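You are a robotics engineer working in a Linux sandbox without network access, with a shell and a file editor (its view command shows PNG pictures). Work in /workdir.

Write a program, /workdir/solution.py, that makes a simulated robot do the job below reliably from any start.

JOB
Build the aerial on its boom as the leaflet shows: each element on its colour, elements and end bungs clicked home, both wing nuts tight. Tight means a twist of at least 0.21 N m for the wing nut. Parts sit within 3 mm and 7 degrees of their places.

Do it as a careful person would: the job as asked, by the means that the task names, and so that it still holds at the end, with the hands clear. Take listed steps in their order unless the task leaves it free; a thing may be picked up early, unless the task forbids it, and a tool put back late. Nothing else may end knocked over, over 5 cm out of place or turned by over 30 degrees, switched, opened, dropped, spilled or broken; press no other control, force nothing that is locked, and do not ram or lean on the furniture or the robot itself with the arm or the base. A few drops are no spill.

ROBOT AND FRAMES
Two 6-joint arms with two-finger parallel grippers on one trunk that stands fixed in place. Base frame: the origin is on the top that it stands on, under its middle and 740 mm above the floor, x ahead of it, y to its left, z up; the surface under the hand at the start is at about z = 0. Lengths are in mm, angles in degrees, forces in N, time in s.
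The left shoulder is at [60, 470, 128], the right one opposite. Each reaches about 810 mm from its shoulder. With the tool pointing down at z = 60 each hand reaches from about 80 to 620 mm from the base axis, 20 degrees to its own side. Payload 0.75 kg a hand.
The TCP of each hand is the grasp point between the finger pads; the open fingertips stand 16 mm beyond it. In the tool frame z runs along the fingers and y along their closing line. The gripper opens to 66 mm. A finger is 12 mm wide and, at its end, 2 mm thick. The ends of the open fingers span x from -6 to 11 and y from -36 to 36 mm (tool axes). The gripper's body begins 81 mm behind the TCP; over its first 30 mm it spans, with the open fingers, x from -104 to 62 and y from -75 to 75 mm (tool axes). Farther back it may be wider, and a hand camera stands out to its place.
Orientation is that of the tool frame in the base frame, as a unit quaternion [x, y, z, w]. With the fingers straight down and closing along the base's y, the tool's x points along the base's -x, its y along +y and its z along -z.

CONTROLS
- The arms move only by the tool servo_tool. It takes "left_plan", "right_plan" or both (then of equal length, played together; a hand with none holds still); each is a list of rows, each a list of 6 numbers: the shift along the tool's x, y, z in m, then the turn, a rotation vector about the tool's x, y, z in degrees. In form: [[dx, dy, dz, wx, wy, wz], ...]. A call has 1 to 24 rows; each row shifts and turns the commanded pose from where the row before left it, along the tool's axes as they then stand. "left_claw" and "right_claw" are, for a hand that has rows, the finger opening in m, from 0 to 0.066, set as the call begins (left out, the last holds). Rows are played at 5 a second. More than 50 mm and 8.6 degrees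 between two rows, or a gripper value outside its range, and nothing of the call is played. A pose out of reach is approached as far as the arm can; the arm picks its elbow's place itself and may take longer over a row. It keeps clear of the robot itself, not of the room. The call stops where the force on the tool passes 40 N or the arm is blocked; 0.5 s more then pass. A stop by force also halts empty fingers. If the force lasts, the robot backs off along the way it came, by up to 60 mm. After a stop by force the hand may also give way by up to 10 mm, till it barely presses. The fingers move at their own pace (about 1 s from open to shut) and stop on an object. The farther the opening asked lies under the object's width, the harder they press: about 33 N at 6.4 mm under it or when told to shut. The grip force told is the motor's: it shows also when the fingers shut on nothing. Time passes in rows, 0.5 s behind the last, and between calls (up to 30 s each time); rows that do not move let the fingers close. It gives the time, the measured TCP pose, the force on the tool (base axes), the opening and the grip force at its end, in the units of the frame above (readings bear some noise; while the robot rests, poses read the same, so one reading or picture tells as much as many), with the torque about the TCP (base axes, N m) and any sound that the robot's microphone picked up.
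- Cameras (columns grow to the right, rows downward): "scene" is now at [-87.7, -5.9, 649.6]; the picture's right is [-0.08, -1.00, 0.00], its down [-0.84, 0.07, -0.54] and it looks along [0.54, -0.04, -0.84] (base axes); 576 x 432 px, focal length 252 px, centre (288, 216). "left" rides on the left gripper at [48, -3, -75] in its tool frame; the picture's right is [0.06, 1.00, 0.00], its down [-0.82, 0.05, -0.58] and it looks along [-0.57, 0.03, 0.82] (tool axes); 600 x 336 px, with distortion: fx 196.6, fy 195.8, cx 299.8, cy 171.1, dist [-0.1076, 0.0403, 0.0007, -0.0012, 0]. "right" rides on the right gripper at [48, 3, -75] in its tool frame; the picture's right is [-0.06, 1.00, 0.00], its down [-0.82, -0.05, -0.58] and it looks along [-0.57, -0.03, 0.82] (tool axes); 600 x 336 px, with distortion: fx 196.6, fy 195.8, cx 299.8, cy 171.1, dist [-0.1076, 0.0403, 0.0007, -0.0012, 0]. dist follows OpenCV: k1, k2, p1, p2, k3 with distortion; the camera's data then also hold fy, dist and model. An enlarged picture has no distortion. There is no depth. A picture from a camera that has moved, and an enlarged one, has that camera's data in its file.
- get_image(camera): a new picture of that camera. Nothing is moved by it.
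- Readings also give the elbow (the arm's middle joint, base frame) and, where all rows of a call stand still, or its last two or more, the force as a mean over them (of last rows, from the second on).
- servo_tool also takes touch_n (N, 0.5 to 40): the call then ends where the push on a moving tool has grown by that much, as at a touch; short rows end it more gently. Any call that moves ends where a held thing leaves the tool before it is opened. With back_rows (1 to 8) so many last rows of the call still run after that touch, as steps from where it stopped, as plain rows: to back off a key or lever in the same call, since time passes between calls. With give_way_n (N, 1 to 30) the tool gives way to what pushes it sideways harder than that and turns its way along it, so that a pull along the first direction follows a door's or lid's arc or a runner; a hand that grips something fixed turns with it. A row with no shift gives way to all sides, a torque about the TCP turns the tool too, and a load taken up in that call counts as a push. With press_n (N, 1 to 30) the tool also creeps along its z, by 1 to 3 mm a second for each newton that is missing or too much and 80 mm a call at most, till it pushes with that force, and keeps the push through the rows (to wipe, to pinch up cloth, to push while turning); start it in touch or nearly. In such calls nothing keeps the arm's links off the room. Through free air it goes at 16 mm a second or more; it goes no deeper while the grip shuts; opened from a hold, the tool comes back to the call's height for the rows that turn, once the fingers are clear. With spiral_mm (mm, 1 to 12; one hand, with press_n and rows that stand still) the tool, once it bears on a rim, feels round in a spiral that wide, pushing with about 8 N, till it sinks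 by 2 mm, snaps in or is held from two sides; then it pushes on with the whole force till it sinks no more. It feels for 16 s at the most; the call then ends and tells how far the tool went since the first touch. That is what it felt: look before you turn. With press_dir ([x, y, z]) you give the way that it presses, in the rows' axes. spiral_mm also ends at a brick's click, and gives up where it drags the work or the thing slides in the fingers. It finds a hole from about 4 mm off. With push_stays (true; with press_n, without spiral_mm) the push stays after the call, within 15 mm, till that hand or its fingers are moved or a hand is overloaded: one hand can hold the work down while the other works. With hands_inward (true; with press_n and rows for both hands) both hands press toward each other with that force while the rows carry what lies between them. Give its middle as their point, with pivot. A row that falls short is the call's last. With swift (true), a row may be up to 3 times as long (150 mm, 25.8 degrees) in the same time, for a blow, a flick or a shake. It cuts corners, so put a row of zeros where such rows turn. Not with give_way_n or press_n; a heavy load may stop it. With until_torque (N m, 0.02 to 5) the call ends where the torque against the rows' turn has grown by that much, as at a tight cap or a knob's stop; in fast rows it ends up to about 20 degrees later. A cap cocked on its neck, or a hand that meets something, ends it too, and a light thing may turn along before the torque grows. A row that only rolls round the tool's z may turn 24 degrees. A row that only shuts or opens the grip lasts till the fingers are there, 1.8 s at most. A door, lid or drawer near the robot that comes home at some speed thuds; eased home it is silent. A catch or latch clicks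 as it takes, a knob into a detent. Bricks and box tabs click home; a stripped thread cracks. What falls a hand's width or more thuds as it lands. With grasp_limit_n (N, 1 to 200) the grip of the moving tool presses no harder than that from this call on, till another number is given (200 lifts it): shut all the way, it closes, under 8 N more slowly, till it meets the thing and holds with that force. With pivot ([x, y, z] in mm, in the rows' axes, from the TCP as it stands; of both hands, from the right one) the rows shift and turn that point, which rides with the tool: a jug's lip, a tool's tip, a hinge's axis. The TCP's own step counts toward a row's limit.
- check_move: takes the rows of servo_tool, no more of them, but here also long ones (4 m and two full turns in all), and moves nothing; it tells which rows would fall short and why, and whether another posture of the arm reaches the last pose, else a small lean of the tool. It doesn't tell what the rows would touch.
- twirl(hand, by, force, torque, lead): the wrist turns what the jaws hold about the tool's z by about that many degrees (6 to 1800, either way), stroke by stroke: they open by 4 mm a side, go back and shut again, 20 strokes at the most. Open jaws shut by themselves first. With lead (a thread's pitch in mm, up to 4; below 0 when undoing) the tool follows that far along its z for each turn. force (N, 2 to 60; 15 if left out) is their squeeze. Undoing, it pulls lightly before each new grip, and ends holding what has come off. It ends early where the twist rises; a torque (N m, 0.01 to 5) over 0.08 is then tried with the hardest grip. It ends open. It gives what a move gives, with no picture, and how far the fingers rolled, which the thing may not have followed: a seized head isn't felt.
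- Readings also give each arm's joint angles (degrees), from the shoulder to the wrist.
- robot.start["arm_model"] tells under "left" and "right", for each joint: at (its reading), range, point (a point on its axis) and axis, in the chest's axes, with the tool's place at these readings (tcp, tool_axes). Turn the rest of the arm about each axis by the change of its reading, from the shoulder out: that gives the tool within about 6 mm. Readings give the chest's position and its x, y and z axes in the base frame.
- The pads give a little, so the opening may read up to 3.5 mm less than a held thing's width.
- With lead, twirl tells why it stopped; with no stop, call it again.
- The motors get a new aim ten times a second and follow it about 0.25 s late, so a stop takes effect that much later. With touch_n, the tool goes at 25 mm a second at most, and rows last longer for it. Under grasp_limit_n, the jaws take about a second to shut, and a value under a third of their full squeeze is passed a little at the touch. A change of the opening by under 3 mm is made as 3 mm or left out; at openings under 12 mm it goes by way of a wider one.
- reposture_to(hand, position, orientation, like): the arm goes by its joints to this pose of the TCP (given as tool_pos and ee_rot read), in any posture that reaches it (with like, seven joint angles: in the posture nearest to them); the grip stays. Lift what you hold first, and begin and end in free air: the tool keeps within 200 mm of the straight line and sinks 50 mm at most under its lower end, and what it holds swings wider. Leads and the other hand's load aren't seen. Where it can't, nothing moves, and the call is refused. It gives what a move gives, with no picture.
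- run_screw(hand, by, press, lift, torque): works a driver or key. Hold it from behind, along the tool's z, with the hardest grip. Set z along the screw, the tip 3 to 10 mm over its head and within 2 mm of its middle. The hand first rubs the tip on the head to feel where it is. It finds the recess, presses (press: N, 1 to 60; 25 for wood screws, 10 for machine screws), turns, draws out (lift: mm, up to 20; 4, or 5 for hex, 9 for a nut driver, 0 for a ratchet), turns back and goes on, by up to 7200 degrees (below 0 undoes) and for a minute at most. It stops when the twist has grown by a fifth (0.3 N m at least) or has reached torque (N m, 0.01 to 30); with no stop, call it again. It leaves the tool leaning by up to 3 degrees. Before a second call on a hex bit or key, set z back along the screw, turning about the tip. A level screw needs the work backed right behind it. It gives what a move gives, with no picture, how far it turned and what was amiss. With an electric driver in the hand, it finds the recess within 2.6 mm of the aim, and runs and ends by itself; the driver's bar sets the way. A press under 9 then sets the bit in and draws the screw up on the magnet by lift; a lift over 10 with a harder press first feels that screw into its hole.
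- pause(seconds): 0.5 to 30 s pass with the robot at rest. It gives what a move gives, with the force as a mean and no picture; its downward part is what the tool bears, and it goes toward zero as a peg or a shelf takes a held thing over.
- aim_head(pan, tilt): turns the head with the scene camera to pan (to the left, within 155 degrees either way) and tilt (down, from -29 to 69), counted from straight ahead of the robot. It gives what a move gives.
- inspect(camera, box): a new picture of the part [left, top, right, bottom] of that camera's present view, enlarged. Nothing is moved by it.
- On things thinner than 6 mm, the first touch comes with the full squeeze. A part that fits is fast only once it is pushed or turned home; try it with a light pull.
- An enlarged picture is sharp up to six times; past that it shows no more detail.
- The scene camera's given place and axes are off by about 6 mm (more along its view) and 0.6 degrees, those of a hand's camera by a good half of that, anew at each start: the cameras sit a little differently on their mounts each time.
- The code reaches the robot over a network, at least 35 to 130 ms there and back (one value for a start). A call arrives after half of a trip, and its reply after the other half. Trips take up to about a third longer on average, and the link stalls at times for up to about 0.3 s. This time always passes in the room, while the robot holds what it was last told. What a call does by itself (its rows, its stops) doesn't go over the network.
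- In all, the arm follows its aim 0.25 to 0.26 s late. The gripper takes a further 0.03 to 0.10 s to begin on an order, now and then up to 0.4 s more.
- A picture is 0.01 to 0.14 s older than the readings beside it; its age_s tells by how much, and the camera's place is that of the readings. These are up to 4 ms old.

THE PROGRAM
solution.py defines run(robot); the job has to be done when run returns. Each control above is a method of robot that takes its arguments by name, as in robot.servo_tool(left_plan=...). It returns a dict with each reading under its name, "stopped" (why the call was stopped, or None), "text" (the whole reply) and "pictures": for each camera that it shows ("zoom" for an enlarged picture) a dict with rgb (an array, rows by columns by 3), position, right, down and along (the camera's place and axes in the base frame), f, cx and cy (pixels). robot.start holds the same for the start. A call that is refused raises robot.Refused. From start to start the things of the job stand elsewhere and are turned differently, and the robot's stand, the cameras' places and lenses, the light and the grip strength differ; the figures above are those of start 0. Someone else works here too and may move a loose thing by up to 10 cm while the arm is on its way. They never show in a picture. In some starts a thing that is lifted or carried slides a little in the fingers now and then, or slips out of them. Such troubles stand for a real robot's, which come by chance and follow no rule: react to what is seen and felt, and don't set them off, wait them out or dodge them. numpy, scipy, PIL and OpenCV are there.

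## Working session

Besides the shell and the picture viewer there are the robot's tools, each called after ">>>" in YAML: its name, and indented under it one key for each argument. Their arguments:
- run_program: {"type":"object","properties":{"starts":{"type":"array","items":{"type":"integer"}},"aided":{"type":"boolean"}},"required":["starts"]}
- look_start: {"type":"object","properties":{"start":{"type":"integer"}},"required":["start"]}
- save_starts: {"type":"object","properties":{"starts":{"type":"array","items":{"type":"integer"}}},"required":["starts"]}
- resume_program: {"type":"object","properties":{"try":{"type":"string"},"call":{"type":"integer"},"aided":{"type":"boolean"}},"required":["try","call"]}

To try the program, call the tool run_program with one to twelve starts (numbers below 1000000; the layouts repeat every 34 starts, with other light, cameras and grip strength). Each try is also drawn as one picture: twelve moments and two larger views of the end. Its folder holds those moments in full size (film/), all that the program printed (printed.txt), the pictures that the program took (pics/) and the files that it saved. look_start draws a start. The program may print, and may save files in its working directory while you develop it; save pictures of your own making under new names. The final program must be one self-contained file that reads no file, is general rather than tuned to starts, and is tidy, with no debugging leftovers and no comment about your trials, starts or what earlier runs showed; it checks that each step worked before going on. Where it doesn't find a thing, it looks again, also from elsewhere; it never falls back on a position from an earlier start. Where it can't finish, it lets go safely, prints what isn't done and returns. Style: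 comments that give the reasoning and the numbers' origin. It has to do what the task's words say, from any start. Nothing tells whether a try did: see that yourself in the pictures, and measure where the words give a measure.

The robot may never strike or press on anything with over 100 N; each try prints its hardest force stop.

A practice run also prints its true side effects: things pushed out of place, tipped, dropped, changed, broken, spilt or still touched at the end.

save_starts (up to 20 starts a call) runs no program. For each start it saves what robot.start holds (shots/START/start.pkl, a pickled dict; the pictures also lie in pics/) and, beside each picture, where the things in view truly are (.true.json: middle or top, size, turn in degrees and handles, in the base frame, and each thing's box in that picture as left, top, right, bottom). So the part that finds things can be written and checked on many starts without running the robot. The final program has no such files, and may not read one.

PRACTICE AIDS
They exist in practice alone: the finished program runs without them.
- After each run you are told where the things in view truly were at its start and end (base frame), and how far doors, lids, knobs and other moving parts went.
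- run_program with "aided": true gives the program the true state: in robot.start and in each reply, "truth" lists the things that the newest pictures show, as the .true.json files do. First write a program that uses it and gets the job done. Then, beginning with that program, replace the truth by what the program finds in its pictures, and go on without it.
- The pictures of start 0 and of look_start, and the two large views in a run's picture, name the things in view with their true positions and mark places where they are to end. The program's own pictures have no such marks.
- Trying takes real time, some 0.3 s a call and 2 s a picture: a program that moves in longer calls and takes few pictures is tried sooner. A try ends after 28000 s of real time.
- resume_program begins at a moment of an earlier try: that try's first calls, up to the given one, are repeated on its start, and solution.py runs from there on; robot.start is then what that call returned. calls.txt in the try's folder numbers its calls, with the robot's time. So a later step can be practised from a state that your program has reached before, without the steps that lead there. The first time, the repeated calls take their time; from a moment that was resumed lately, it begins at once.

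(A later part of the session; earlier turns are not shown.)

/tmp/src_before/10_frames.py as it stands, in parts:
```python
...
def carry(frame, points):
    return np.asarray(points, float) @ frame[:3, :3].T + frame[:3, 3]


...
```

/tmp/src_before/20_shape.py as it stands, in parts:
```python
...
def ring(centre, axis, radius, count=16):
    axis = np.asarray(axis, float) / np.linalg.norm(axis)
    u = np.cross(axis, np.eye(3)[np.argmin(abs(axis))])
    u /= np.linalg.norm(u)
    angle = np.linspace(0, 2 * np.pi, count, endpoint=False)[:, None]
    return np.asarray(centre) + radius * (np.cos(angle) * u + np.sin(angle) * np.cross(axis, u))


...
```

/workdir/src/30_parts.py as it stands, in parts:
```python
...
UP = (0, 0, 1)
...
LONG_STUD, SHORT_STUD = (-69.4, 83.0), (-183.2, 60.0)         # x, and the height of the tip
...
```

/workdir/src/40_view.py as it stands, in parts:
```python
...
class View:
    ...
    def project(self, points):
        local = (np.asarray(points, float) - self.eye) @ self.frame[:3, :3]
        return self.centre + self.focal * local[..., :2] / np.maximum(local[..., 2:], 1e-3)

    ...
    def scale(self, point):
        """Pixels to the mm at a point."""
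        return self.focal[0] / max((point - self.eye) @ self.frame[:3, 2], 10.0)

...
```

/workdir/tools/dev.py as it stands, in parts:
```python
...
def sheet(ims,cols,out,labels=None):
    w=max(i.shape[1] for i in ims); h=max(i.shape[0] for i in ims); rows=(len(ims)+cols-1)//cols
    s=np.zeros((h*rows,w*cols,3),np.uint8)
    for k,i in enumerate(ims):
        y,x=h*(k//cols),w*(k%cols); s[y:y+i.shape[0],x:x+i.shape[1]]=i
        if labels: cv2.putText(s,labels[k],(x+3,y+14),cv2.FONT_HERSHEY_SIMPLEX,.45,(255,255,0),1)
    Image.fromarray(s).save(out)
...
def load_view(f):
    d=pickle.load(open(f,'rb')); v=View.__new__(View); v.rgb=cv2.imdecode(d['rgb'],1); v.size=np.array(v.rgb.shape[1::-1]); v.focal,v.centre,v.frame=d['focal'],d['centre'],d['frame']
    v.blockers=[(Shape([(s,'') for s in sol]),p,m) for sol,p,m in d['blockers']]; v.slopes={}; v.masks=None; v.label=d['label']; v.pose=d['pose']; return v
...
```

```bash
cd /workdir && cat src/90_job.py; cat exp/dbg.py exp/state.py; cat tools/x.sh tools/r.sh tools/build.sh
```

```text
# ---------------------------------------------------------------------------------------------
# The job: look, choose the next move, make it, and look again
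# ---------------------------------------------------------------------------------------------

HEAD_AIMS = ((-8, 58), (15, 52), (-30, 52))     # the first takes in all that the arms reach
ELBOW_ROOM = Kind(Shape([(rod((0, 0, 0), (0, 0, 30), 60), "")]), spacing=8.0)


class Builder(Screwer):

    # --- finding things ---

    def find_bench(self):
        for arm in self.arms:
            self.park(arm)
        leaflet = self.things["leaflet"]
        for aim in HEAD_AIMS:
            self.head.aim(*aim)
            views = [self.head.picture_of(patch) for patch in PATCHES]
            self.boom.pose = self.cradle.pose = find_boom(self.head, views, self.stand)
            leaflet.pose = find_leaflet(self.head, leaflet)
            if self.boom.pose is not None and leaflet.pose is not None:
                break
        else:
            raise Trouble("the boom and the leaflet are not to be found")
        self.seek(self.head, views)
        for arm in self.arms:
            self.calibrate(arm)
        if self.missing():
            self.look_round()

    def missing(self):
        return [part for part in self.parts if part.pose is None]

    def seek(self, camera, views):
        search(camera, views, self.missing(), self.things.values())

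    def survey(self):
        """Anything loose may have been moved meanwhile: what is gone is searched for."""
        for arm in self.arms:
            self.park(arm)
        views = [self.head.picture_of(patch) for patch in PATCHES]
        lost = set(self.missing())
        for part in self.parts:
            if part.seat is None and part.pose is not None:
                for view in views:
                    view.blockers = [(thing.shape, thing.pose, 2.0) for thing in self.things.values()
                                     if thing is not part and thing.pose is not None]
                    view.blockers.append((ROBOT_FEET, np.eye(4), 0.0))
                share = painted_share(views, part, part.pose)
                if share is not None and share < 0.3:
                    print('  gone', part.name, share) #DBG
                    part.lose()
        for view in views:
            view.blockers = [(ROBOT_FEET, np.eye(4), 0.0)]
        self.seek(self.head, views)
        if set(self.missing()) - lost:
            self.look_round()

    def look_round(self):
        """The hands look where the scene camera can't: behind the boom and the robot's feet."""
        behind = self.boom.pose[0, 3] - 10
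        for x, y, yaw in ((behind, 110, 0), (260, 470, 180), (behind, 400, 0), (130, 130, 0)):
            for arm in self.arms[::-1]:
                tool = shift(x, y * arm.sign, 200) @ turn(z=yaw) @ DOWN
                tool = next((tool @ turn(z=roll) for roll in (0, 20, -20)
                             if leeway(arm.joints_for(tool @ turn(z=roll))) > 0), None)
                if not self.missing() or tool is None:
                    continue
                self.call_on(arm)
                path = self.way_to(arm, tool)
                if path is not None:
                    arm.run_path(path, opening=66)
                    view = arm.picture([110, 0, 490, 213])
                    self.hide_behind(view, arm, *self.things.values())
                    self.seek(arm, [view])

    def look_closely(self, part):
        """The scene camera may be wrong by some mm, or about the way a small part lies."""
        tools = [shift(*part.middle[:2], 110) @ turn(z=yaw) @ DOWN @ turn(y=lean)
                 for lean in (0, 25) for yaw in range(0, 360, 45)]
        for arm, tool in sorted(itertools.product(self.arms, tools),
                                key=lambda pair: -min(leeway(pair[0].joints_for(pair[1])), 10)):
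            if self.way_to(arm, tool) is not None:
                self.call_on(arm)
                self.travel(arm, tool, opening=66)
                if not self.spot(arm, part, 18):
                    part.lose(mirage=True)
                return

    def find(self, part):
        """Looks again, then from elsewhere, and at last also where it seemed to be in vain."""
        self.survey()
        if part.pose is None:
            self.look_round()
        if part.pose is None:
            part.mirages = []
            self.survey()
        if part.pose is None:
            raise Trouble("the %s is not to be found" % part.name)

    # --- choosing a move ---

    def built(self, parts):
        """Stand-ins for these parts as they will be once they are mounted."""
        ghosts = [Thing(part.name, part.kind) for part in parts if part.seat is None]
        for ghost in ghosts:
            ghost.seat = self.things[ghost.name].home.seats[0]
            ghost.pose = self.boom.pose @ ghost.seat
        return ghosts

    def trapped(self, part):
        """Whether the parts that come before this one would keep the hands from it."""
        ghosts = self.built(self.parts[:self.parts.index(part)])
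        if Obstacles(ghosts).tree.query(part.middle)[0] > part.shape.radius + 120:
            return False
        fixed = [thing for thing in self.things.values() if thing.seat is not None or not thing.home]
        route = Route(self.arms, part, Obstacles(fixed + ghosts), 6)
        return not any(route.liftable(*taking) for taking in route.takings()
                       if route.grips[taking[0]][1].use != "drag")

    def move_of(self, part, making_way_for=None, without=()):
        """The next move of a part toward its seat, or aside if it is making way for another."""
        things = [thing for thing in self.things.values() if thing is not part and thing not in without]
        later, among = None, things
        if making_way_for is not None:
            ghosts = self.built(self.parts[:self.parts.index(part)])
            among = [thing for thing in things if thing.seat is not None or not thing.home]
            later = Obstacles(things + ghosts + self.elbow_room(making_way_for))
        for margin in (5, 2):
            move = Route(self.arms, part, Obstacles(things), margin, later).next_move(
                self.boom.pose @ part.home.seats[0],
                lambda arm, grip: self.seat_for(arm, part, grip, among) is not None)
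            if move is not None:
                return move
        return None

    @staticmethod
    def elbow_room(part):
        """A stand-in for the space that a hand needs round a part."""
        room = Thing("room", ELBOW_ROOM)
        room.pose = shift(*part.middle[:2])
        return [room]

    def next_move(self, part, making_way_for=None, waiting=()):
        """Gives a part and its move: this part, or else the loose one that is in its way."""
        move = self.move_of(part, making_way_for)
        if move is not None:
            return part, move
        places = np.array([part.middle, carry(self.boom.pose @ part.home.seats[0], part.shape.middle)])
        others = [other for other in self.parts if other.seat is None and other.pose is not None
                  and other is not part]
        room = {other: other.shape.distance(carry(inv(other.pose), places)).min() for other in others}
        others = sorted((other for other in others if room[other] < part.shape.radius + 150), key=room.get)
        for count, other in enumerate(others):
            if other not in waiting and self.move_of(part, making_way_for, others[:count + 1]):
                return self.next_move(other, part, (*waiting, part))
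        raise Trouble("no hand can get at the %s" % part.name)

    def choose(self, part):
        """Parts that would be trapped are put aside first, while they can still be reached."""
        if part.home.tip is not None:
            for other in self.parts[self.parts.index(part) + 1:]:
                if other.pose is not None and self.trapped(other):
                    try:
                        return self.next_move(other, other)
                    except Trouble:
                        pass                # there may be room for it when more is mounted
        try:
            return self.next_move(part)
        except Trouble:
            for other in self.parts:
                other.tries.clear()
            self.look_closely(part)
            raise

    # --- making it ---

    def recover(self):
        """Draws the hands back from whatever they were at, and puts down what they hold."""
        ease(*self.arms)
        for arm in self.arms:
            arm.note(self.robot.pause(seconds=0.5))
            arm.relieve()
            if arm.held is not None and arm.empty:
                arm.held.lose()
                arm.held = None
            if arm.held is not None:
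                self.lift_off(arm)
            elif arm.pose[2, 3] < 130:
                arm.open_to(arm.opening + 8)
                arm.move(arm.pose @ shift(z=-30), 8.0)
        for arm in self.arms:
            part = arm.held
            if part is not None:
                self.check_grip(arm)
                part.pose = arm.pose @ arm.grip
                place = Route(self.arms, part, self.obstacles(), 2).place_for_held(arm)
                if place is None:
                    raise Trouble("there is no room to put the %s down" % part.name)
                self.put_down(arm, place)

    def advance(self, part):
        """Makes the next move toward fitting a part; True once that is done."""
        if part.seat is None:
            self.find(part)
            moved, move = self.choose(part)
            print('MOVE', self.robot.n, moved.name, move.arm.side, [h is move.hold for h in moved.kind.holds].index(True), move.hold.use, moved.middle.round(), 'mount' if move.put is None else move.put[:2, 3].round()) #DBG
            self.take(move, moved)
            if move.put is not None:
                if move.arm.held is not None:
                    self.put_down(move.arm, move.put)
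                return False
            self.mount(move.arm)
        if "nut" in part.name:
            self.tighten(part)
        return True

    def install(self, part):
        """Up to 30 moves, 9 of which may go wrong. A ValueError is a pose that has no solution."""
        troubles, upset = 0, False
        for _ in range(30):
            try:
                if upset:
                    self.recover()
                upset = False
                save_state(self, self.robot) #DBG
                if self.advance(part):
                    return
            except (Trouble, self.robot.Refused, ValueError) as trouble:
                print("Trying again:", trouble)
                if not isinstance(trouble, Trouble): __import__('traceback').print_exc(file=__import__('sys').stdout) #DBG
                troubles, upset = troubles + 1, True
                if troubles > 9:
                    break
                if troubles > DEBUG_TROUBLES: break #DBG
        raise Trouble("the %s can't be fitted" % part.name)

    def finish(self):
        """Leaves the hands empty and clear."""
        for step in (self.recover, *(functools.partial(self.park, arm) for arm in self.arms)):
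            try:
                step()
            except (Trouble, self.robot.Refused, ValueError) as trouble:
                print("While clearing away:", trouble)


def run(robot):
    robot = Spy(robot) #DBG
    builder, done = load_state(robot, RESUME) if RESUME else Builder(robot), [] #DBG
    #REAL builder, done = Builder(robot), []
    try:
        if not RESUME: builder.find_bench() #DBG
        #REAL builder.find_bench()
        for part in builder.parts:
            if RESUME and part.seat is not None and 'nut' not in part.name: done.append(part); continue #DBG
            builder.install(part)
            done.append(part)
    except (Trouble, robot.Refused, ValueError) as trouble:
        print("Stopped:", trouble)
    builder.finish()
    save_state(builder, robot) #DBG
    left = [part.name for part in builder.parts if part not in done]
    print("Not done: " + ", ".join(left) if left else "The aerial is built.")

import os
np.set_printoptions(precision=2, suppress=True, linewidth=200)
_dbg=[0]
def debug_view(view,items,label):
    im=view.rgb.copy()
    for n,(shape,pose) in enumerate(items):
        for u in Outline(view,shape,pose,spacing=4,limit=1500).pixels:
            x,y=np.round(u).astype(int); im[y,x]=[(0,255,0),(255,0,255),(0,255,255),(255,255,0)][n%4]
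    _dbg[0]+=1; cv2.putText(im,'%d %s'%(_dbg[0],label),(3,14),0,.5,(255,255,0),1)
    cv2.imwrite('v%03d.jpg'%_dbg[0],im[...,::-1],[1,88]); print('[v%d]'%_dbg[0],end='')
    if KEEP_VIEWS: pickle.dump(dict(label=label,rgb=cv2.imencode('.png',view.rgb)[1],focal=view.focal,centre=view.centre,frame=view.frame,pose=items[0][1],blockers=[(s.solids,p,m) for s,p,m in view.blockers]),open('v%03d.pkl'%_dbg[0],'wb'))
KEEP_VIEWS=True
import pickle, re
class Spy:
    """logs every call"""
    KNOWN=('tool_pos','ee_rot','wrist_force','torque','gripper_width','gripper_force','joint angles','elbow','chest','head pan','time','text','pictures','stopped','truth','joints allow','mean force','stops so far')
    def __init__(s,robot):
        s._r=robot; s.start=robot.start; s.Refused=robot.Refused; s.n=0; s.f=open('log.txt','w'); s.loud=False; s.truth={}; s.t=0
    def __getattr__(s,name):
        fn=getattr(s._r,name)
        def call(**kw):
            r=fn(**kw); s.n+=1
            o={k:(len(v) if k.endswith('plan') else np.round(v,3).tolist() if isinstance(v,(float,list,tuple,np.ndarray)) else v) for k,v in kw.items()}
            line='#%d [%.0f] %s %s'%(s.n,_time.time()-_t0,name,o)
            sides=[h for h in('left','right') if h+'_plan' in kw or kw.get('hand')==h]
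            for h in sides:
                line+=' t=%.0f p=%s q=%s F=%s T=%s w=%.1f g=%.0f'%(r['time'],np.array(r[h+'_tool_pos']),np.array(r[h+'_joint angles']),np.array(r.get(h+'_mean force',r[h+'_wrist_force'])),np.array(r[h+'_torque']),r[h+'_gripper_width'],r[h+'_gripper_force'])
            extra={k:v for k,v in r.items() if not any(x in k for x in s.KNOWN) and k not in('age_s',)}
            if extra: line+=' EXTRA %s'%extra
            if r.get('stopped'): line+=' STOP '+r['stopped']
            told=[l for l in r['text'].split('\n') if not re.match(r'(time|left|right|chest|head pan|truth|stops so|stopped)',l.strip())] if name not in('inspect','get_image') else []
            told=[l for l in told if l.strip() and not re.match(r'\s*(played|all) ',l)]
            s.f.write(line+' | '+' / '.join(told)[:600]+'\n'); s.f.flush()
            if s.loud and name not in('inspect','get_image') or 'passed its limit' in (r.get('stopped') or ''): print('   ',line,'|',' / '.join(told)[:400])
            s.last=r; s.t=r.get('time',s.t)
            return r
        return call

import time as _time
_t0=_time.time()
def tell(robot,*names,cam='scene'):
    r=robot.get_image(camera=cam); tr=r.get('truth') or []; tr=tr['things'] if isinstance(tr,dict) else tr
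    for t in tr:
        if any(n in t['name'] for n in names): print('   TRUTH',t['name'],t['centre'],t['yaw'],t.get('tilt'),{k:v for k,v in t.items() if k not in('name','centre','yaw','tilt','box','size')})
def save_state(b,robot):
    pickle.dump(({k:(t.pose,t.seat) for k,t in b.things.items()},[{k:(v.name if k=='held' and v else v) for k,v in a.__dict__.items() if k!='robot'} for a in b.arms],robot.n,(b.head.error,b.head.lens),
       {k:v for k,v in b.__dict__.items() if k not in('robot','things','arms','head','parts','boom','cradle','stand')}),open('state%d.pkl'%robot.n,'wb'))
    print('STATE',robot.n,'wall %.0f'%(_time.time()-_t0),'cpu %.0f'%_time.process_time(),'sim %.0f'%getattr(robot,'t',0))
def load_state(robot,path):
    T,A,robot.n,H,rest=pickle.load(open(path,'rb'))
    real=Arm.__init__
    def fake(self,robot,side): pass
    Arm.__init__=fake; b=Builder(robot); Arm.__init__=real
    for k,(p,s) in T.items(): b.things[k].pose,b.things[k].seat=p,s
    b.head.error,b.head.lens=H; b.__dict__.update(rest)
    r=robot.pause(seconds=.5)
    for a,d in zip(b.arms,A):
        a.clicked=False; a.__dict__.update(d); a.robot=robot; a.held=b.things.get(a.held); a.note(r)
    return b
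RESUME=None
DEBUG_TROUBLES=4
#!/bin/bash
/workdir/tools/build.sh exp/dbg.py exp/state.py "$@"
#!/bin/bash
# r.sh runs/NNN_startK/stateN.pkl : debug build that resumes
echo "RESUME='/workdir/$1'" > /tmp/resume.py; shift; /workdir/tools/x.sh /tmp/resume.py "$@"
#!/bin/bash
# build.sh [extra files...]: concatenates src (and the extra files) into solution.py
cd /workdir && cat src/*.py "$@" > solution.py && python3 -m py_compile solution.py && wc -l solution.py
```

```bash
cd /workdir && grep -n "out of reach" runs/040_start9/log.txt | head -5 | cut -c1-900; echo; grep -c "out of reach" runs/0[34]*/log.txt; grep -n "STOP" runs/040_start*/log.txt | grep -v "torque" | cut -c1-500
```

```text
670:#670 [1099] servo_tool {'right_plan': 6} t=1206 p=[ 244.4 -529.9   51. ] q=[-60.6  -2.8   0.  148.4  44.4  69.9  32.1] F=[ 0.2 -0.2  2.4] T=[0.1  0.   0.02] w=35.5 g=0 EXTRA {'right hand out of reach, approached as far as the arm can': "row 2 (row 2: the arm would meet the robot's body; short by 6.0 mm and 0.0 degrees)"} | 
671:#671 [1100] servo_tool {'right_plan': 5} t=1207 p=[ 244.4 -529.7   50.9] q=[-60.6  -2.8   0.  148.4  44.4  69.9  32.1] F=[0.7 0.1 1.2] T=[0.11 0.06 0.05] w=35.5 g=0 EXTRA {'right hand out of reach, approached as far as the arm can': "row 1 (row 1: the arm would meet the robot's body; short by 10.0 mm and 1.0 degrees)"} | 
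672:#672 [1100] servo_tool {'right_plan': 5} t=1208 p=[ 244.3 -529.6   50.8] q=[-60.6  -2.8   0.  148.4  44.5  69.9  32.1] F=[ 0.4 -1.1  2.6] T=[0.08 0.04 0.05] w=35.5 g=0 EXTRA {'right hand out of reach, approached as far as the arm can': "row 1 (row 1: the arm would meet the robot's body; short by 10.0 mm and 1.0 degrees)"} | 
673:#673 [1101] servo_tool {'right_plan': 5} t=1209 p=[ 244.2 -529.4   50.7] q=[-60.6  -2.8   0.  148.5  44.5  69.8  32.1] F=[-0.7 -0.1  1.8] T=[0.08 0.03 0.07] w=35.5 g=0 EXTRA {'right hand out of reach, approached as far as the arm can': "row 1 (row 1: the arm would meet the robot's body; short by 10.0 mm and 1.0 degrees)"} | 
674:#674 [1101] servo_tool {'right_plan': 5} t=1210 p=[ 244.3 -529.5   50.4] q=[-60.5  -2.8   0.  148.5  44.5  69.8  32.1] F=[0.3 0.1 2.3] T=[0.05 0.02 0.05] w=35.5 g=0 EXTRA {'right hand out of reach, approached as far as the arm can': "row 1 (row 1: the arm would meet the robot's body; short by 10.0 mm and 1.0 degrees)"} | 

runs/030_start19/log.txt:0
runs/031_start19/log.txt:0
runs/032_start19/log.txt:0
runs/033_start19/log.txt:0
runs/034_start19/log.txt:0
runs/035_start19/log.txt:0
runs/036_start1/log.txt:0
runs/037_start1/log.txt:0
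runs/038_start1/log.txt:0
runs/039_start16/log.txt:0
runs/039_start19/log.txt:0
runs/040_start16/log.txt:0
runs/040_start19/log.txt:0
runs/040_start8/log.txt:0
runs/040_start9/log.txt:110
runs/040_start9/log.txt:386:#386 [676] servo_tool {'right_plan': 4} t=712 p=[373.9 -61.4  60.8] q=[  52.9   35.6    0.    69.3   -1.2   74.4 -125.9] F=[ 3.8   4.65 38.31] T=[-0.07  0.02 -0.02] w=17.3 g=29 STOP stopped in row 4 (right hand): the force on the tool passed its limit at 42 N (the readings are from after the stop); the commanded pose is now the measured one | 
```

```bash
cd /workdir && sed -n 140,215p runs/040_start9/printed.txt | cut -c1-260
```

```text
[v112]  spot yellow element 0.71 [-0.63  0.28  0.64 -0.   -0.49 -0.16]
[v113]  spot yellow element 0.79 [-0.23 -0.05  0.05  0.06  0.2   0.  ]
  closed 17.3 18 [-0.74  0.53  0.05  0.09  0.06  0.03]
[v114]  grip yellow element 0.74 [-0.56 -0.   -0.26  0.12 -0.77 -0.02] 17.3
[v115]  grip yellow element 0.62 [ 0.   -0.06 -0.17  0.1   0.07  0.08] 17.3
  aerial 0.72 [-0.31 -0.11  0.31] [0.14 0.14 0.02]
[v116]  boom 0.74 [-0.29 -0.12  0.28] [0.17 0.19 0.02]
  push 4 [ 0.78  1.35  4.46  0.7  -0.45  0.05] [ 2.01  3.4  16.22] False
  push 10 [ 0.78  1.35  4.47  0.7  -0.56 -0.07] [ 1.35  2.75 19.61] False
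  push 15 [ 0.78  1.35  4.27  0.7  -0.56 -0.07] [ 2.98  4.71 24.96] False
  push 20 [ 0.78  1.25  4.17  0.82 -0.56 -0.18] [ 2.31  4.15 26.63] False
  push 24 [ 0.78  1.15  4.17  0.7  -0.56 -0.06] [ 1.31  2.51 27.17] False
  push 27 [-0.31 -0.47 -2.6   0.23  0.01  0.06] [ 3.53  4.48 24.89] False
  push 30 [-0.31 -0.56 -2.7   0.23  0.01  0.17] [ 3.45  5.85 30.43] False
[v117]  grip yellow element 0.63 [ 0.33 -0.1  -4.4   0.91 -1.2  -0.04] 17.3
  aerial 0.73 [ 0.73 -0.03  0.24] [0.11 0.12 0.06]
[v118]  boom 0.76 [ 0.75 -0.01  0.23] [0.12 0.21 0.04]
  push 4 [ 0.69  1.83  4.11  0.89 -0.5  -0.12] [ 1.39  2.42 14.94] False
  push 10 [ 0.69  1.83  3.91  1.   -0.5  -0.12] [ 0.89  0.95 18.29] False
  push 15 [ 0.89  1.63  3.51  1.   -0.5  -0.12] [ 2.39  3.3  23.86] False
  push 20 [ 0.89  1.53  3.11  1.11 -0.5   0.  ] [ 1.35  1.57 22.8 ] False
  push 24 [ 0.28  1.63  2.22  1.11 -0.5   0.01] [ 3.14  4.42 26.48] False
  push 27 [ 0.28  1.63  2.1   1.1  -0.38  0.12] [ 1.44  2.07 29.46] False
    #386 [676] servo_tool {'right_plan': 4} t=712 p=[373.9 -61.4  60.8] q=[  52.9   35.6    0.    69.3   -1.2   74.4 -125.9] F=[ 3.8   4.65 38.31] T=[-0.07  0.02 -0.02] w=17.3 g=29 STOP stopped in row 4 (right hand): the force on the tool passed its limit at 4
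  push 30 [ 0.18  1.73  2.1   1.1  -0.38  0.12] [ 3.8   4.65 38.31] False
[v119]  grip yellow element 0.52 [-0.34 -0.37 -0.24 -0.74  1.75  0.21] 17.3
  aerial 0.73 [-0.32  1.01  0.33] [-0.04  0.28  0.08]
[v120]  boom 0.8 [-0.31  1.    0.25] [-0.03  0.52  0.12]
  push 4 [-0.22 -1.07  2.12  0.   -0.1  -0.  ] [-3.88 -4.59 10.26] False
  push 10 [-0.12 -0.89  2.    0.11  0.13 -0.01] [-2.87 -4.16 16.66] False
  push 15 [-0.12 -0.89  2.    0.11  0.13 -0.01] [-3.25 -4.78 20.13] False
  push 20 [-0.12 -0.88  1.91  0.11  0.02 -0.01] [-2.37 -2.76 25.98] False
  push 24 [-0.12 -0.89  2.    0.11  0.13 -0.01] [-3.51 -5.09 27.67] False
  push 27 [-0.02 -0.89  1.9   0.22  0.14 -0.01] [-0.89 -1.16 33.14] False
  push 30 [-0.02 -0.89  1.9   0.22  0.14 -0.01] [-2.52 -3.6  33.4 ] False
Trying again: the yellow element does not go home
[v121]  grip yellow element 0.53 [-0.46  0.34 -0.87 -0.84 -3.48 -0.15] 17.3
[v122]  grip yellow element 0.69 [ 0.45  0.33 -0.41 -1.08  0.32 -0.19] 17.3
[v123]  spot yellow element 0.65 [-0.04  0.5   0.38  0.01  0.25 -0.05]
STATE 416 wall 739 cpu 129 sim 773
MOVE 424 yellow element right 0 mount [290. -79.  12.] mount
[v124]  spot yellow element 0.66 [-0.07  0.13  0.34 -0.28 -0.11  0.02]
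[v125]  spot yellow element 0.77 [ 0.21  0.03 -0.06  0.4   0.08  0.05]
  closed 17.3 18 [ 0.28  0.03  0.8   0.13  0.08 -0.02]
[v126]  grip yellow element 0.72 [ 0.33  0.03  0.31 -0.27 -1.13 -0.03] 17.3
[v127]  grip yellow element 0.65 [ 0.06  0.06 -0.22 -0.04  0.08  0.17] 17.3
  aerial 0.69 [-0.19  1.09  0.32] [0.02 0.13 0.04]
[v128]  boom 0.76 [-0.18  1.06  0.23] [0.02 0.39 0.07]
  push 4 [ 0.3  -0.2   1.78 -0.05 -0.19  0.03] [1.02 1.14 9.65] False
  push 10 [ 0.2  -0.4   0.78 -0.05 -0.19  0.04] [ 2.09  1.52 16.8 ] True
  aerial 0.69 [0.15 0.8  0.49] [0.11 0.41 0.09]
[v129]  boom 0.77 [0.18 0.83 0.43] [0.16 0.68 0.05]
STATE 452 wall 795 cpu 137 sim 837
MOVE 460 green element right 14 free [ 491. -133.    9.] [ 392. -350.]
[v130]  spot green element 0.76 [-1.08 -0.14  1.61  0.44 -0.23  0.91]
[v131]  spot green element 0.79 [ 0.02  0.38 -1.06  0.29  0.49  0.37]
  closed 21.7 22 [ 0.72  0.31  0.72 -0.1  -0.12  0.2 ]
[v132]  grip green element 0.68 [ 1.61  0.05 -0.92  0.65 -0.6  -0.09] 21.7
[v133]  grip green element 0.69 [-0.02  0.04 -0.14  0.05 -0.58  0.06] 21.7
[v134]  spot green element 0.8 [-0.5   0.78  0.97  0.84 -0.41  0.56]
STATE 478 wall 830 cpu 142 sim 884
MOVE 485 green element right 11 move [ 380. -349.   10.] [ 380. -350.]
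[v135]  spot green element 0.79 [-0.52 -0.22 -0.04 -0.    0.34 -0.28]
[v136]  spot green element 0.84 [ 0.47  0.11  0.22 -0.19  0.76 -0.14]
  closed 21.5 22 [-0.19 -0.05 -0.72 -0.04  0.28 -0.38]
[v137]  grip green element 0.81 [ 1.88  0.25 -1.79 -0.95  1.47  0.16] 21.5
[v138]  grip green element 0.76 [ 1.41 -0.22  0.12  0.67  5.65 -0.22] 21.5
[v139]  spot green element 0.7 [ 4.    0.34  0.15 -0.51  0.32 -1.67]
STATE 505 wall 870 cpu 146 sim 933
MOVE 513 green element right 0 mount [ 384. -350.   12.] mount
[v140]  spot green element 0.71 [ 0.55 -0.67 -0.75  0.2  -0.37  1.29]
[v141]  spot green element 0.76 [ 0.38 -0.05  0.02 -0.03 -0.3   0.02]
  closed 17.3 18 [ 0.19  0.39  0.45  0.09 -0.   -0.19]
[v142]  grip green element 0.73 [ 1.03 -0.01 -0.94 -0.26 -1.1   0.01] 17.3
[v143]  grip green element 0.64 [ 0.08  0.07 -0.17 -0.01 -0.    0.09] 17.3
  aerial 0.72 [-0.17  0.96  0.45] [0.11 0.19 0.02]
```

```bash
cd /workdir && cat tools/dev.py | head -80; grep -n "boom 0" runs/040_start16/printed.txt | tail -14 | cut -c1-150; grep -n "boom 0" runs/040_start8/printed.txt | tail -6 | cut -c1-150;  grep -n "boom 0" runs/040_start19/printed.txt | tail -8 | cut -c1-150
```

```text
import glob, pickle, json, time, sys
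for f in sorted(glob.glob('/workdir/src/*.py')): exec(compile(open(f).read(),f,'exec'))
np.set_printoptions(precision=2, suppress=True, linewidth=200)
from PIL import Image
def overlay(view,items,k=1):
    im=cv2.resize(view.rgb,None,fx=k,fy=k,interpolation=cv2.INTER_CUBIC).copy()
    for n,(shape,pose) in enumerate(items):
        o=Outline(view,shape,pose,spacing=3/k,limit=3000)
        for u in o.pixels:
            x,y=np.round((u+.5)*k-.5).astype(int); im[y,x]=[(0,255,0),(255,0,255),(0,255,255),(255,255,0)][n%4]
    return im
def sheet(ims,cols,out,labels=None):
    w=max(i.shape[1] for i in ims); h=max(i.shape[0] for i in ims); rows=(len(ims)+cols-1)//cols
    s=np.zeros((h*rows,w*cols,3),np.uint8)
    for k,i in enumerate(ims):
        y,x=h*(k//cols),w*(k%cols); s[y:y+i.shape[0],x:x+i.shape[1]]=i
        if labels: cv2.putText(s,labels[k],(x+3,y+14),cv2.FONT_HERSHEY_SIMPLEX,.45,(255,255,0),1)
    Image.fromarray(s).save(out)
def loadpic(path):
    d=json.load(open(path.replace('.png','.json'))); d['rgb']=np.array(Image.open(path).convert('RGB')); return d
def tool_of(r,h):
    T=shift(*r[h+'_tool_pos']); T[:3,:3]=Rotation.from_quat(r[h+'_ee_rot']).as_matrix(); return T
def fit_shape(make,par,free,data,iters=4,reach=5):
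    """data: list of [view,pose,prior,spread]; fits the free parameters with the poses."""
    for it in range(iters):
        shape=make(par); N=np.eye(len(free))*1/1.0**2; g=np.zeros(len(free)); sup=[]
        dV=[]
        for k in free:
            q=dict(par); q[k]+=1e-3; dV.append((make(q).corners-shape.corners)/1e-3)
        for d in data:
            view,pose,prior,spread=d
            pose,s,_=refine([view],shape,pose,pose,spread,(reach,3)); d[1]=pose; sup.append(s)
            o=Outline(view,shape,pose,spacing=2,limit=3000); off,w=o.edges_near(reach,1.0)
            wd=reach/2 if it<iters-2 else 1.2
            fits=w*np.exp(-.5*(off/wd)**2); pk=np.arange(len(o)),fits.argmax(1); r=off[pk]; w=fits[pk]/20
            cols=[]
            def col(P,e): return ((view.project(P)-o.pixels)*o.normals).sum(1)/e
            for j in range(6): cols.append(col(carry(nudge(pose,np.eye(6)[j]*1e-3),o.points),1e-3))
            for D in dV:
                a,b=D[shape.ends[o.edge]].transpose(1,0,2); cols.append(col(carry(pose,o.points+1e-3*(a+o.share[:,None]*(b-a))),1e-3))
            J=np.array(cols).T; A=(J.T*w)@J; bb=(J.T*w)@r; A[:6,:6]+=np.diag(1/np.square(spread))
            K=np.linalg.solve(A[:6,:6],A[:6,6:]); N+=A[6:,6:]-A[6:,:6]@K; g+=bb[6:]-K.T@bb[:6]
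        st=np.linalg.solve(N,g)
        for k,s in zip(free,st): par[k]+=s
    print({k:(round(float(par[k]),2),round(float(s),2)) for k,s in zip(free,np.sqrt(np.diag(np.linalg.inv(N))))},np.array(sup))
    return make(par)
def load_view(f):
    d=pickle.load(open(f,'rb')); v=View.__new__(View); v.rgb=cv2.imdecode(d['rgb'],1); v.size=np.array(v.rgb.shape[1::-1]); v.focal,v.centre,v.frame=d['focal'],d['centre'],d['frame']
    v.blockers=[(Shape([(s,'') for s in sol]),p,m) for sol,p,m in d['blockers']]; v.slopes={}; v.masks=None; v.label=d['label']; v.pose=d['pose']; return v
def views_of(pattern,word):
    return [load_view(f) for f in sorted(glob.glob(pattern)) if word in pickle.load(open(f,'rb'))['label']]
269:[v171]  boom 0.85 [-0.21 -0.31 -0.45] [-0.61  0.66  0.1 ]
276:[v173]  boom 0.54 [ 0.65 -0.66 -0.24] [-0.08 -0.07  0.07]
294:[v184]  boom 0.5 [-0.03 -0.74 -0.11] [-0.06 -0.38  0.05]
300:[v186]  boom 0.42 [ 0.49 -0.57 -0.21] [ 0.53  0.73 -0.19]
310:[v192]  boom 0.89 [-2.   -0.28 -0.92] [ 0.26  1.12 -0.09]
316:[v194]  boom 0.69 [1.12 0.65 1.43] [-0.14  0.28  0.2 ]
334:[v205]  boom 0.87 [ 1.78 -0.1  -0.49] [ 0.59 -0.12  0.02]
340:[v207]  boom 0.8 [-0.62 -0.11 -0.26] [ 0.15 -0.24  0.04]
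425:[v248]  boom 0.7 [ 0.97  0.93 -1.68] [0.1  0.03 0.18]
451:[v257]  boom 0.79 [-2.8   0.84  1.1 ] [-0.04 -0.07 -0.06]
459:[v260]  boom 0.55 [-1.68  0.21 -1.65] [ 0.17 -0.11 -0.07]
465:[v263]  boom 0.44 [-1.91 -0.16 -1.47] [ 0.36 -0.11 -0.05]
489:[v277]  boom 0.33 [ 0.11  0.39 -1.75] [0.08 0.01 0.07]
494:[v279]  boom 0.92 [ 0.35 -0.24 -0.34] [-0.32  0.07  0.42]
340:[v223]  boom 0.87 [-2.52  0.13 -0.61] [ 0.06  0.05 -0.05]
347:[v225]  boom 0.71 [ 0.1   0.05 -0.38] [-0.32  0.31 -0.01]
381:[v246]  boom 0.82 [1.32 0.23 0.86] [-0.44  0.21  0.05]
386:[v248]  boom 0.92 [ 0.69 -0.56  0.58] [-0.18  0.47  0.03]
439:[v272]  boom 0.66 [-4.55  1.1  -0.96] [ 0.06 -0.02 -0.24]
463:[v286]  boom 0.79 [ 4.86  0.65 -1.06] [ 0.05 -0.04 -0.32]
382:[v232]  boom 0.38 [-0.97  1.71 -0.01] [-0.18  0.24 -0.43]
392:[v238]  boom 0.54 [-0.8   0.56 -0.78] [-0.1   0.46 -0.22]
398:[v240]  boom 0.68 [-0.21  0.37 -0.1 ] [-0.65  0.37 -0.04]
424:[v256]  boom 0.49 [ 1.33  1.66 -0.4 ] [0.04 0.3  0.12]
430:[v258]  boom 0.5 [-0.62  2.2   1.24] [0.14 0.88 0.22]
480:[v281]  boom 0.8 [7.15 0.29 0.36] [ 0.05 -0.11 -0.45]
502:[v291]  boom 0.82 [ 6.59 -0.23  0.47] [ 0.05 -0.05 -0.18]
507:[v294]  boom 0.85 [6.6  0.16 0.04] [0.03 0.08 0.21]
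```

```bash
cd /workdir && grep -h "push 4 \[" runs/03[6-9]*/printed.txt runs/040*/printed.txt | grep -v "\] \[.*\] \[.*\] \[" | cut -c1-120; awk '/MOVE.*second nut.*mount$/,/fork/' runs/040_start16/printed.txt | cut -c1-170 | head -120
```

```text
  push 4 [ 0.25  0.52  2.19  0.24 -0.17  0.16] [3.1, 4.6, 14.6] None
  push 4 [-0.22  1.08  4.23  0.49 -0.33  0.02] [-2.8, -1.5, 8.7] None
  push 4 [-0.79 -0.52  2.09  0.5  -0.13 -0.04] [0.7, -1.3, 3.7] None
  push 4 [ 0.57 -0.01  1.43  0.14 -0.17 -0.11] [0.5, 1.1, 12.9] None
  push 4 [ 0.16  1.17  1.21  0.17 -0.09  0.04] [1.2, 1.6, 14.3] snap
  push 4 [-0.04  0.38  1.62  0.35 -0.17 -0.02] [ 1.98  2.08 10.28] False
  push 4 [ 0.72  1.02  1.17  0.39 -0.19 -0.01] [ 3.3   4.31 12.55] False
  push 4 [ 1.35 -0.19  1.19  0.17 -0.24 -0.29] [ 1.96  1.41 14.53] False
  push 4 [-0.12 -0.49  1.14 -0.   -0.18 -0.02] [ 0.51 -0.86  5.9 ] False
  push 4 [ 0.26  0.39  2.41  0.2  -0.3  -0.2 ] [0.97 1.25 5.27] False
  push 4 [ 0.16  0.79  1.03  0.17 -0.03 -0.09] [ 0.59  1.11 10.77] False
  push 4 [ 0.76  0.17  1.32  0.32 -0.36  0.06] [ 1.11  1.04 14.54] False
  push 4 [ 0.46  0.56  0.17  0.18 -0.05 -0.19] [ 0.7   0.6  13.51] True
  push 4 [ 0.2   0.13  1.15  0.2  -0.25  0.23] [ 0.29  0.4  14.54] False
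  push 4 [ 1.31  0.8   1.75  0.08 -0.44  0.27] [ 1.91  1.65 13.31] False
  push 4 [ 0.42  0.25  1.67  0.03 -0.23 -0.01] [-1.14 -1.39  8.81] False
  push 4 [-0.61  0.7   1.53  0.42 -0.3  -0.05] [-0.18 -0.38  4.38] False
  push 4 [ 0.33  0.09  1.01  0.29 -0.16  0.07] [ 1.52  1.7  14.57] False
  push 4 [ 0.44  0.63  1.37  0.3  -0.45 -0.31] [ 0.14 -0.08  4.19] False
  push 4 [ 0.21  0.46  2.54  0.34 -0.4  -0.07] [-1.74 -0.71 16.68] False
  push 4 [ 0.41  2.21  3.45  0.92 -0.49 -0.2 ] [ 0.51  2.62 16.1 ] False
  push 4 [-0.58  0.14  1.3   0.19 -0.22 -0.04] [-0.66 -0.55  6.03] False
  push 4 [ 0.15 -0.08  1.47  0.16 -0.38  0.03] [1.85 2.12 5.81] False
  push 4 [ 0.78  1.28  3.58  0.49 -0.55  0.02] [ 1.28  1.1  12.03] False
  push 4 [ 0.94  1.3   0.89  0.38 -0.27 -0.02] [ 2.1   2.1  10.62] False
  push 4 [ 0.05  0.11  1.21  0.01 -0.23 -0.01] [-0.18 -0.09  5.27] False
  push 4 [ 0.26  0.63  1.99  0.05 -0.18 -0.14] [ 1.29  0.35 13.32] False
  push 4 [ 0.06 -0.71  1.63  0.18 -0.06  0.08] [-1.35 -1.86  3.02] False
  push 4 [ 0.89  0.79  1.74  0.38 -0.32  0.25] [ 1.91  3.88 13.83] False
  push 4 [ 0.08  0.23  1.59  0.58 -0.18  0.07] [0.06 0.14 9.45] False
  push 4 [ 0.88  0.95  0.94  0.45 -0.37 -0.16] [ 1.66  2.27 13.33] False
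  push 4 [ 0.28  0.05  2.21  0.22 -0.4   0.05] [ 1.47 -1.18 13.57] False
  push 4 [-0.58 -1.46  0.77  0.17  0.14 -0.09] [0.99 1.18 6.75] False
  push 4 [ 0.78  1.35  4.46  0.7  -0.45  0.05] [ 2.01  3.4  16.22] False
  push 4 [ 0.69  1.83  4.11  0.89 -0.5  -0.12] [ 1.39  2.42 14.94] False
  push 4 [-0.22 -1.07  2.12  0.   -0.1  -0.  ] [-3.88 -4.59 10.26] False
  push 4 [ 0.3  -0.2   1.78 -0.05 -0.19  0.03] [1.02 1.14 9.65] False
  push 4 [ 0.73  0.48  1.31  0.16 -0.31 -0.11] [-0.24 -0.86  8.86] False
  push 4 [-0.21 -0.31  1.58  0.19 -0.19 -0.23] [0.29 0.78 4.14] False
MOVE 1239 second nut left 0 mount [111. -80.   9.] mount
[v244]  spot second nut 0.7 [ 0.56  0.02  1.55 -0.29 -0.07  0.23]
[v245]  spot second nut 0.72 [-0.04  0.12 -0.38 -0.11  0.    0.13]
  closed 12.2 13.6 [ 0.05 -0.25  1.26 -0.32  0.06  0.07]
[v246]  grip second nut 0.65 [ 0.31  0.07  0.56 -0.25  0.62  0.24] 12.2
[v247]  grip second nut 0.7 [-0.45 -0.04  0.6   0.09 -0.83 -0.12] 12.2
  aerial 0.79 [ 0.95  1.11 -1.71] [0.09 0.02 0.15]
[v248]  boom 0.7 [ 0.97  0.93 -1.68] [0.1  0.03 0.18]
  peck [0. 0.] [ 0.78 -2.63  6.54 -0.77 -0.56 -0.01] past entry -0.0 [-3.1  0.   0.7]
   push [ 0.28 -1.95  3.53 -0.45 -0.38 -0.01] [-2.42  1.56  6.23]
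  peck [0.  1.2] [-0.14 -0.48  3.41 -0.07  0.04 -0.01] past entry 3.1 [-3.2  2.   7.8]
   push [ 0.06 -0.87  3.12 -0.38 -0.14 -0.01] [-1.54  1.17  5.91]
  peck [-1.04  0.6 ] [ 1.5  -0.43  5.7  -0.43 -0.7  -0.01] past entry 0.8 [ 0.1 -0.4  0.4]
   push [ 0.31  0.34  3.31 -0.53 -0.3   0.32] [0.79 0.04 1.68]
  peck [-1.04 -0.6 ] [ 0.6   0.25  4.21 -0.13 -0.36 -0.01] past entry 2.3 [-1.   0.5 11.9]
  peck [ 0.  -1.2] [ 0.17 -0.74  4.82 -0.36 -0.46 -0.01] past entry 1.7 [-0.9 -0.1  5.7]
   push [-0.12 -1.25  4.24 -0.54 -0.3  -0.01] [-1.24  0.42  5.6 ]
  peck [ 1.04 -0.6 ] [ 0.84 -1.45  4.62 -0.05 -0.28  0.15] past entry 1.9 [-1.2 -0.9 12. ]
  peck [1.04 0.6 ] [ 0.24 -1.67  4.03 -0.23  0.04  0.31] past entry 2.5 [-2.5  1.5  7.1]
   push [-0.76 -1.96  1.84 -0.7  -0.32 -0.17] [-2.02  0.85 12.07]
[v249]  grip second nut 0.43 [ -8.88  -1.92 -16.36  -4.32  50.18  -3.3 ] 11.5
Trying again: the second nut can't be mounted as it is held
[v250]  grip second nut 0.45 [ 0.52  0.06 -1.92  0.77 -5.2   0.05] 11.5
[v251]  grip second nut 0.4 [ 4.83 -6.11  3.02  1.27 -0.12  9.83] 11.5
[v252]  spot second nut 0.6 [  2.44   7.63 -13.53   9.01 -44.67  27.51]
STATE 1329 wall 2175 cpu 214 sim 2364
MOVE 1336 second nut left 0 mount [466. 288.  11.] mount
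[v253]  spot second nut 0.69 [ 0.05 -0.48  0.38 -0.12  0.02  0.09]
[v254]  spot second nut 0.73 [ 0.03  0.39 -0.5   0.27  0.12 -0.01]
  closed 12.2 13.6 [ 0.1  -0.15 -0.28 -0.14  0.04 -0.16]
[v255]  grip second nut 0.64 [-0.13  0.13  0.12 -0.54  0.13 -0.14] 12.2
[v256]  grip second nut 0.61 [-0.31  0.04  0.49 -0.14 -0.39  0.19] 12.2
  aerial 0.76 [-2.84  0.81  1.09] [-0.04 -0.07 -0.06]
[v257]  boom 0.79 [-2.8   0.84  1.1 ] [-0.04 -0.07 -0.06]
  peck [0. 0.] [ 1.   -1.16  6.16 -0.57 -0.26 -0.02] past entry 0.3 [ 0.  -0.2  7.4]
   push [ 1.02 -3.33  3.98 -1.27 -0.86 -0.01] [ 1.02 -0.95  5.11]
  peck [0.  1.2] [ 1.18 -1.05  5.74 -0.48 -0.5  -0.18] past entry 0.8 [-0.7 -0.1  0.1]
   push [ 0.49 -0.47  1.54 -0.4  -0.42  0.16] [-1.29  1.36 -0.68]
[v258]  grip second nut 0.7 [ -1.93  -0.09  -1.47   1.13 -19.77  -4.71] 12.2
[v259]  grip second nut 0.57 [ 0.07 -0.13 -0.29  0.7   0.11 -0.36] 12.2
  aerial 0.69 [-1.73  0.3  -1.65] [ 0.17 -0.11 -0.07]
[v260]  boom 0.55 [-1.68  0.21 -1.65] [ 0.17 -0.11 -0.07]
  peck [0. 0.] [ 0.91 -1.71  6.73 -0.53 -0.46 -0.08] past entry -0.2 [-2.4  2.   7.4]
   push [ 0.62 -0.33  0.21 -0.28 -0.52  0.1 ] [-2.8   2.4   7.22]
[v261]  grip second nut 0.62 [ -0.55   0.39  -1.87   3.64  -0.62 -16.13] 11.5
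[v262]  grip second nut 0.59 [ 0.22 -0.1  -0.09  0.73  0.11  0.22] 11.5
  aerial 0.7 [-2.22 -0.15 -1.49] [ 0.36 -0.11 -0.05]
[v263]  boom 0.44 [-1.91 -0.16 -1.47] [ 0.36 -0.11 -0.05]
  peck [0.  2.6] [ 1.4  -0.89  7.56 -0.65 -0.58  0.24] past entry -1.1 [-3.1  2.2  9.7]
   push [ 1.2  -1.02  1.15 -0.17 -0.53 -0.05] [-2.57  1.7   8.66]
[v264]  grip second nut 0.59 [ 3.97 -0.37 -4.89  1.25 38.86 -0.18] 11.5
Trying again: the second nut does not go home
[v265]  grip second nut 0.62 [-0.24  0.01  0.35  0.08 -0.34 -0.67] 11.5
[v266]  grip second nut 0.72 [-0.35  0.06  0.41  0.18 -0.54 -0.  ] 11.5
[v267]  spot second nut 0.59 [ -0.15  -2.15  -5.87   9.76 -15.04   4.09]
STATE 1410 wall 2354 cpu 227 sim 2501
MOVE 1418 second nut left 28 move [227. 216.   9.] [230. 220.]
[v268]  spot second nut 0.58 [-0.09  0.06  0.59  0.06 -0.49 -0.41]
[v269]  spot second nut 0.66 [ 0.8  -0.01 -0.45  0.18 -0.46  0.71]
  closed 7.2 8.2 [-0.01 -0.74  0.28 -0.37 -0.04  0.37]
[v270]  grip second nut 0.52 [ 0.54  0.1  -0.3   1.27 -0.74  1.22] 7.2
[v271]  grip second nut 0.7 [ 0.14  0.01 -0.33 -0.63  0.12 -0.06] 7.2
[v272]  spot second nut 0.62 [-0.01  0.55  0.62  0.11 -0.27  0.78]
STATE 1440 wall 2392 cpu 232 sim 2552
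MOVE 1448 second nut left 5 mount [230. 221.  10.] mount
[v273]  spot second nut 0.6 [ 0.64 -0.06  0.92  0.07  0.01 -0.24]
[v274]  spot second nut 0.67 [-0.21 -0.23  0.06 -0.2   0.21  0.09]
  closed 12.2 13.6 [ 0.17  0.38  0.46  0.09  0.05 -0.08]
[v275]  grip second nut 0.63 [-0.26  0.06  0.8  -0.17 -0.34 -0.  ] 12.2
[v276]  grip second nut 0.63 [-0.17  0.02  0.16 -0.18 -0.31  0.07] 12.2
  aerial 0.79 [ 0.03  0.43 -1.75] [0.08 0.01 0.07]
[v277]  boom 0.33 [ 0.11  0.39 -1.75] [0.08 0.01 0.07]
  peck [0. 0.] [-0.3   0.35  1.86  0.15  0.16  0.15] past entry 4.6 [-0.4  0.9  7.7]
[v278]  grip second nut 0.59 [ 0.34  0.07 -0.08 -0.19 -0.28 -1.51] 12.2
  push [-0.09  0.36  1.65 -0.08 -0.09  0.16] [-1.45  1.11 14.89]
  aerial 0.55 [ 0.35 -0.14 -0.39] [-0.32  0.07  0.43]
[v279]  boom 0.92 [ 0.35 -0.24 -0.34] [-0.32  0.07  0.42]
  fork left 12 0
```

```bash
cd /workdir && cat > exp/s1.py <<'E'
exec(open('/workdir/tools/dev.py').read())
L=[('040_start16',n) for n in (248,257,260,263,277,205,192)]+[('040_start8',n) for n in (272,286,246,223)]+[('040_start19',n) for n in (281,291,256,232)]+[('038_start1',66)]
ims=[];lab=[]
for r,n in L:
    v=load_view('/workdir/runs/%s/v%03d.pkl'%(r,n))
    tips=[carry(v.pose,(x,0,t)) for x,t in (LONG_STUD,SHORT_STUD)]
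    tip=min(tips,key=lambda t:np.linalg.norm(v.project(t)-v.size/2))
    c=v.project(tip-4*Z); s=v.scale(tip); h=60
    k=3
    im=cv2.resize(v.rgb,None,fx=k,fy=k,interpolation=cv2.INTER_CUBIC)
    im=(255*(im/255.)**0.7).astype(np.uint8)
    for u in v.project(ring(tip,UP,2.3,24)):
        x,y=np.round((u+.5)*k-.5).astype(int); im[y,x]=(0,255,0)
    im=np.pad(im,((300,300),(300,300),(0,0)))
    x,y=(c*k+300).astype(int); ims.append(im[y-h*k//1:y+h*k,x-h*k:x+h*k]); 
    d=v.eye-tip
    lab.append('%s %d s=%.1f ang %.0f'%(r[4:],n,s,np.degrees(np.arctan2(np.hypot(*d[:2]),d[2]))))
sheet(ims,4,'/tmp/s1.png',lab)
E
python3 exp/s1.py
```

```text
(no output)
```

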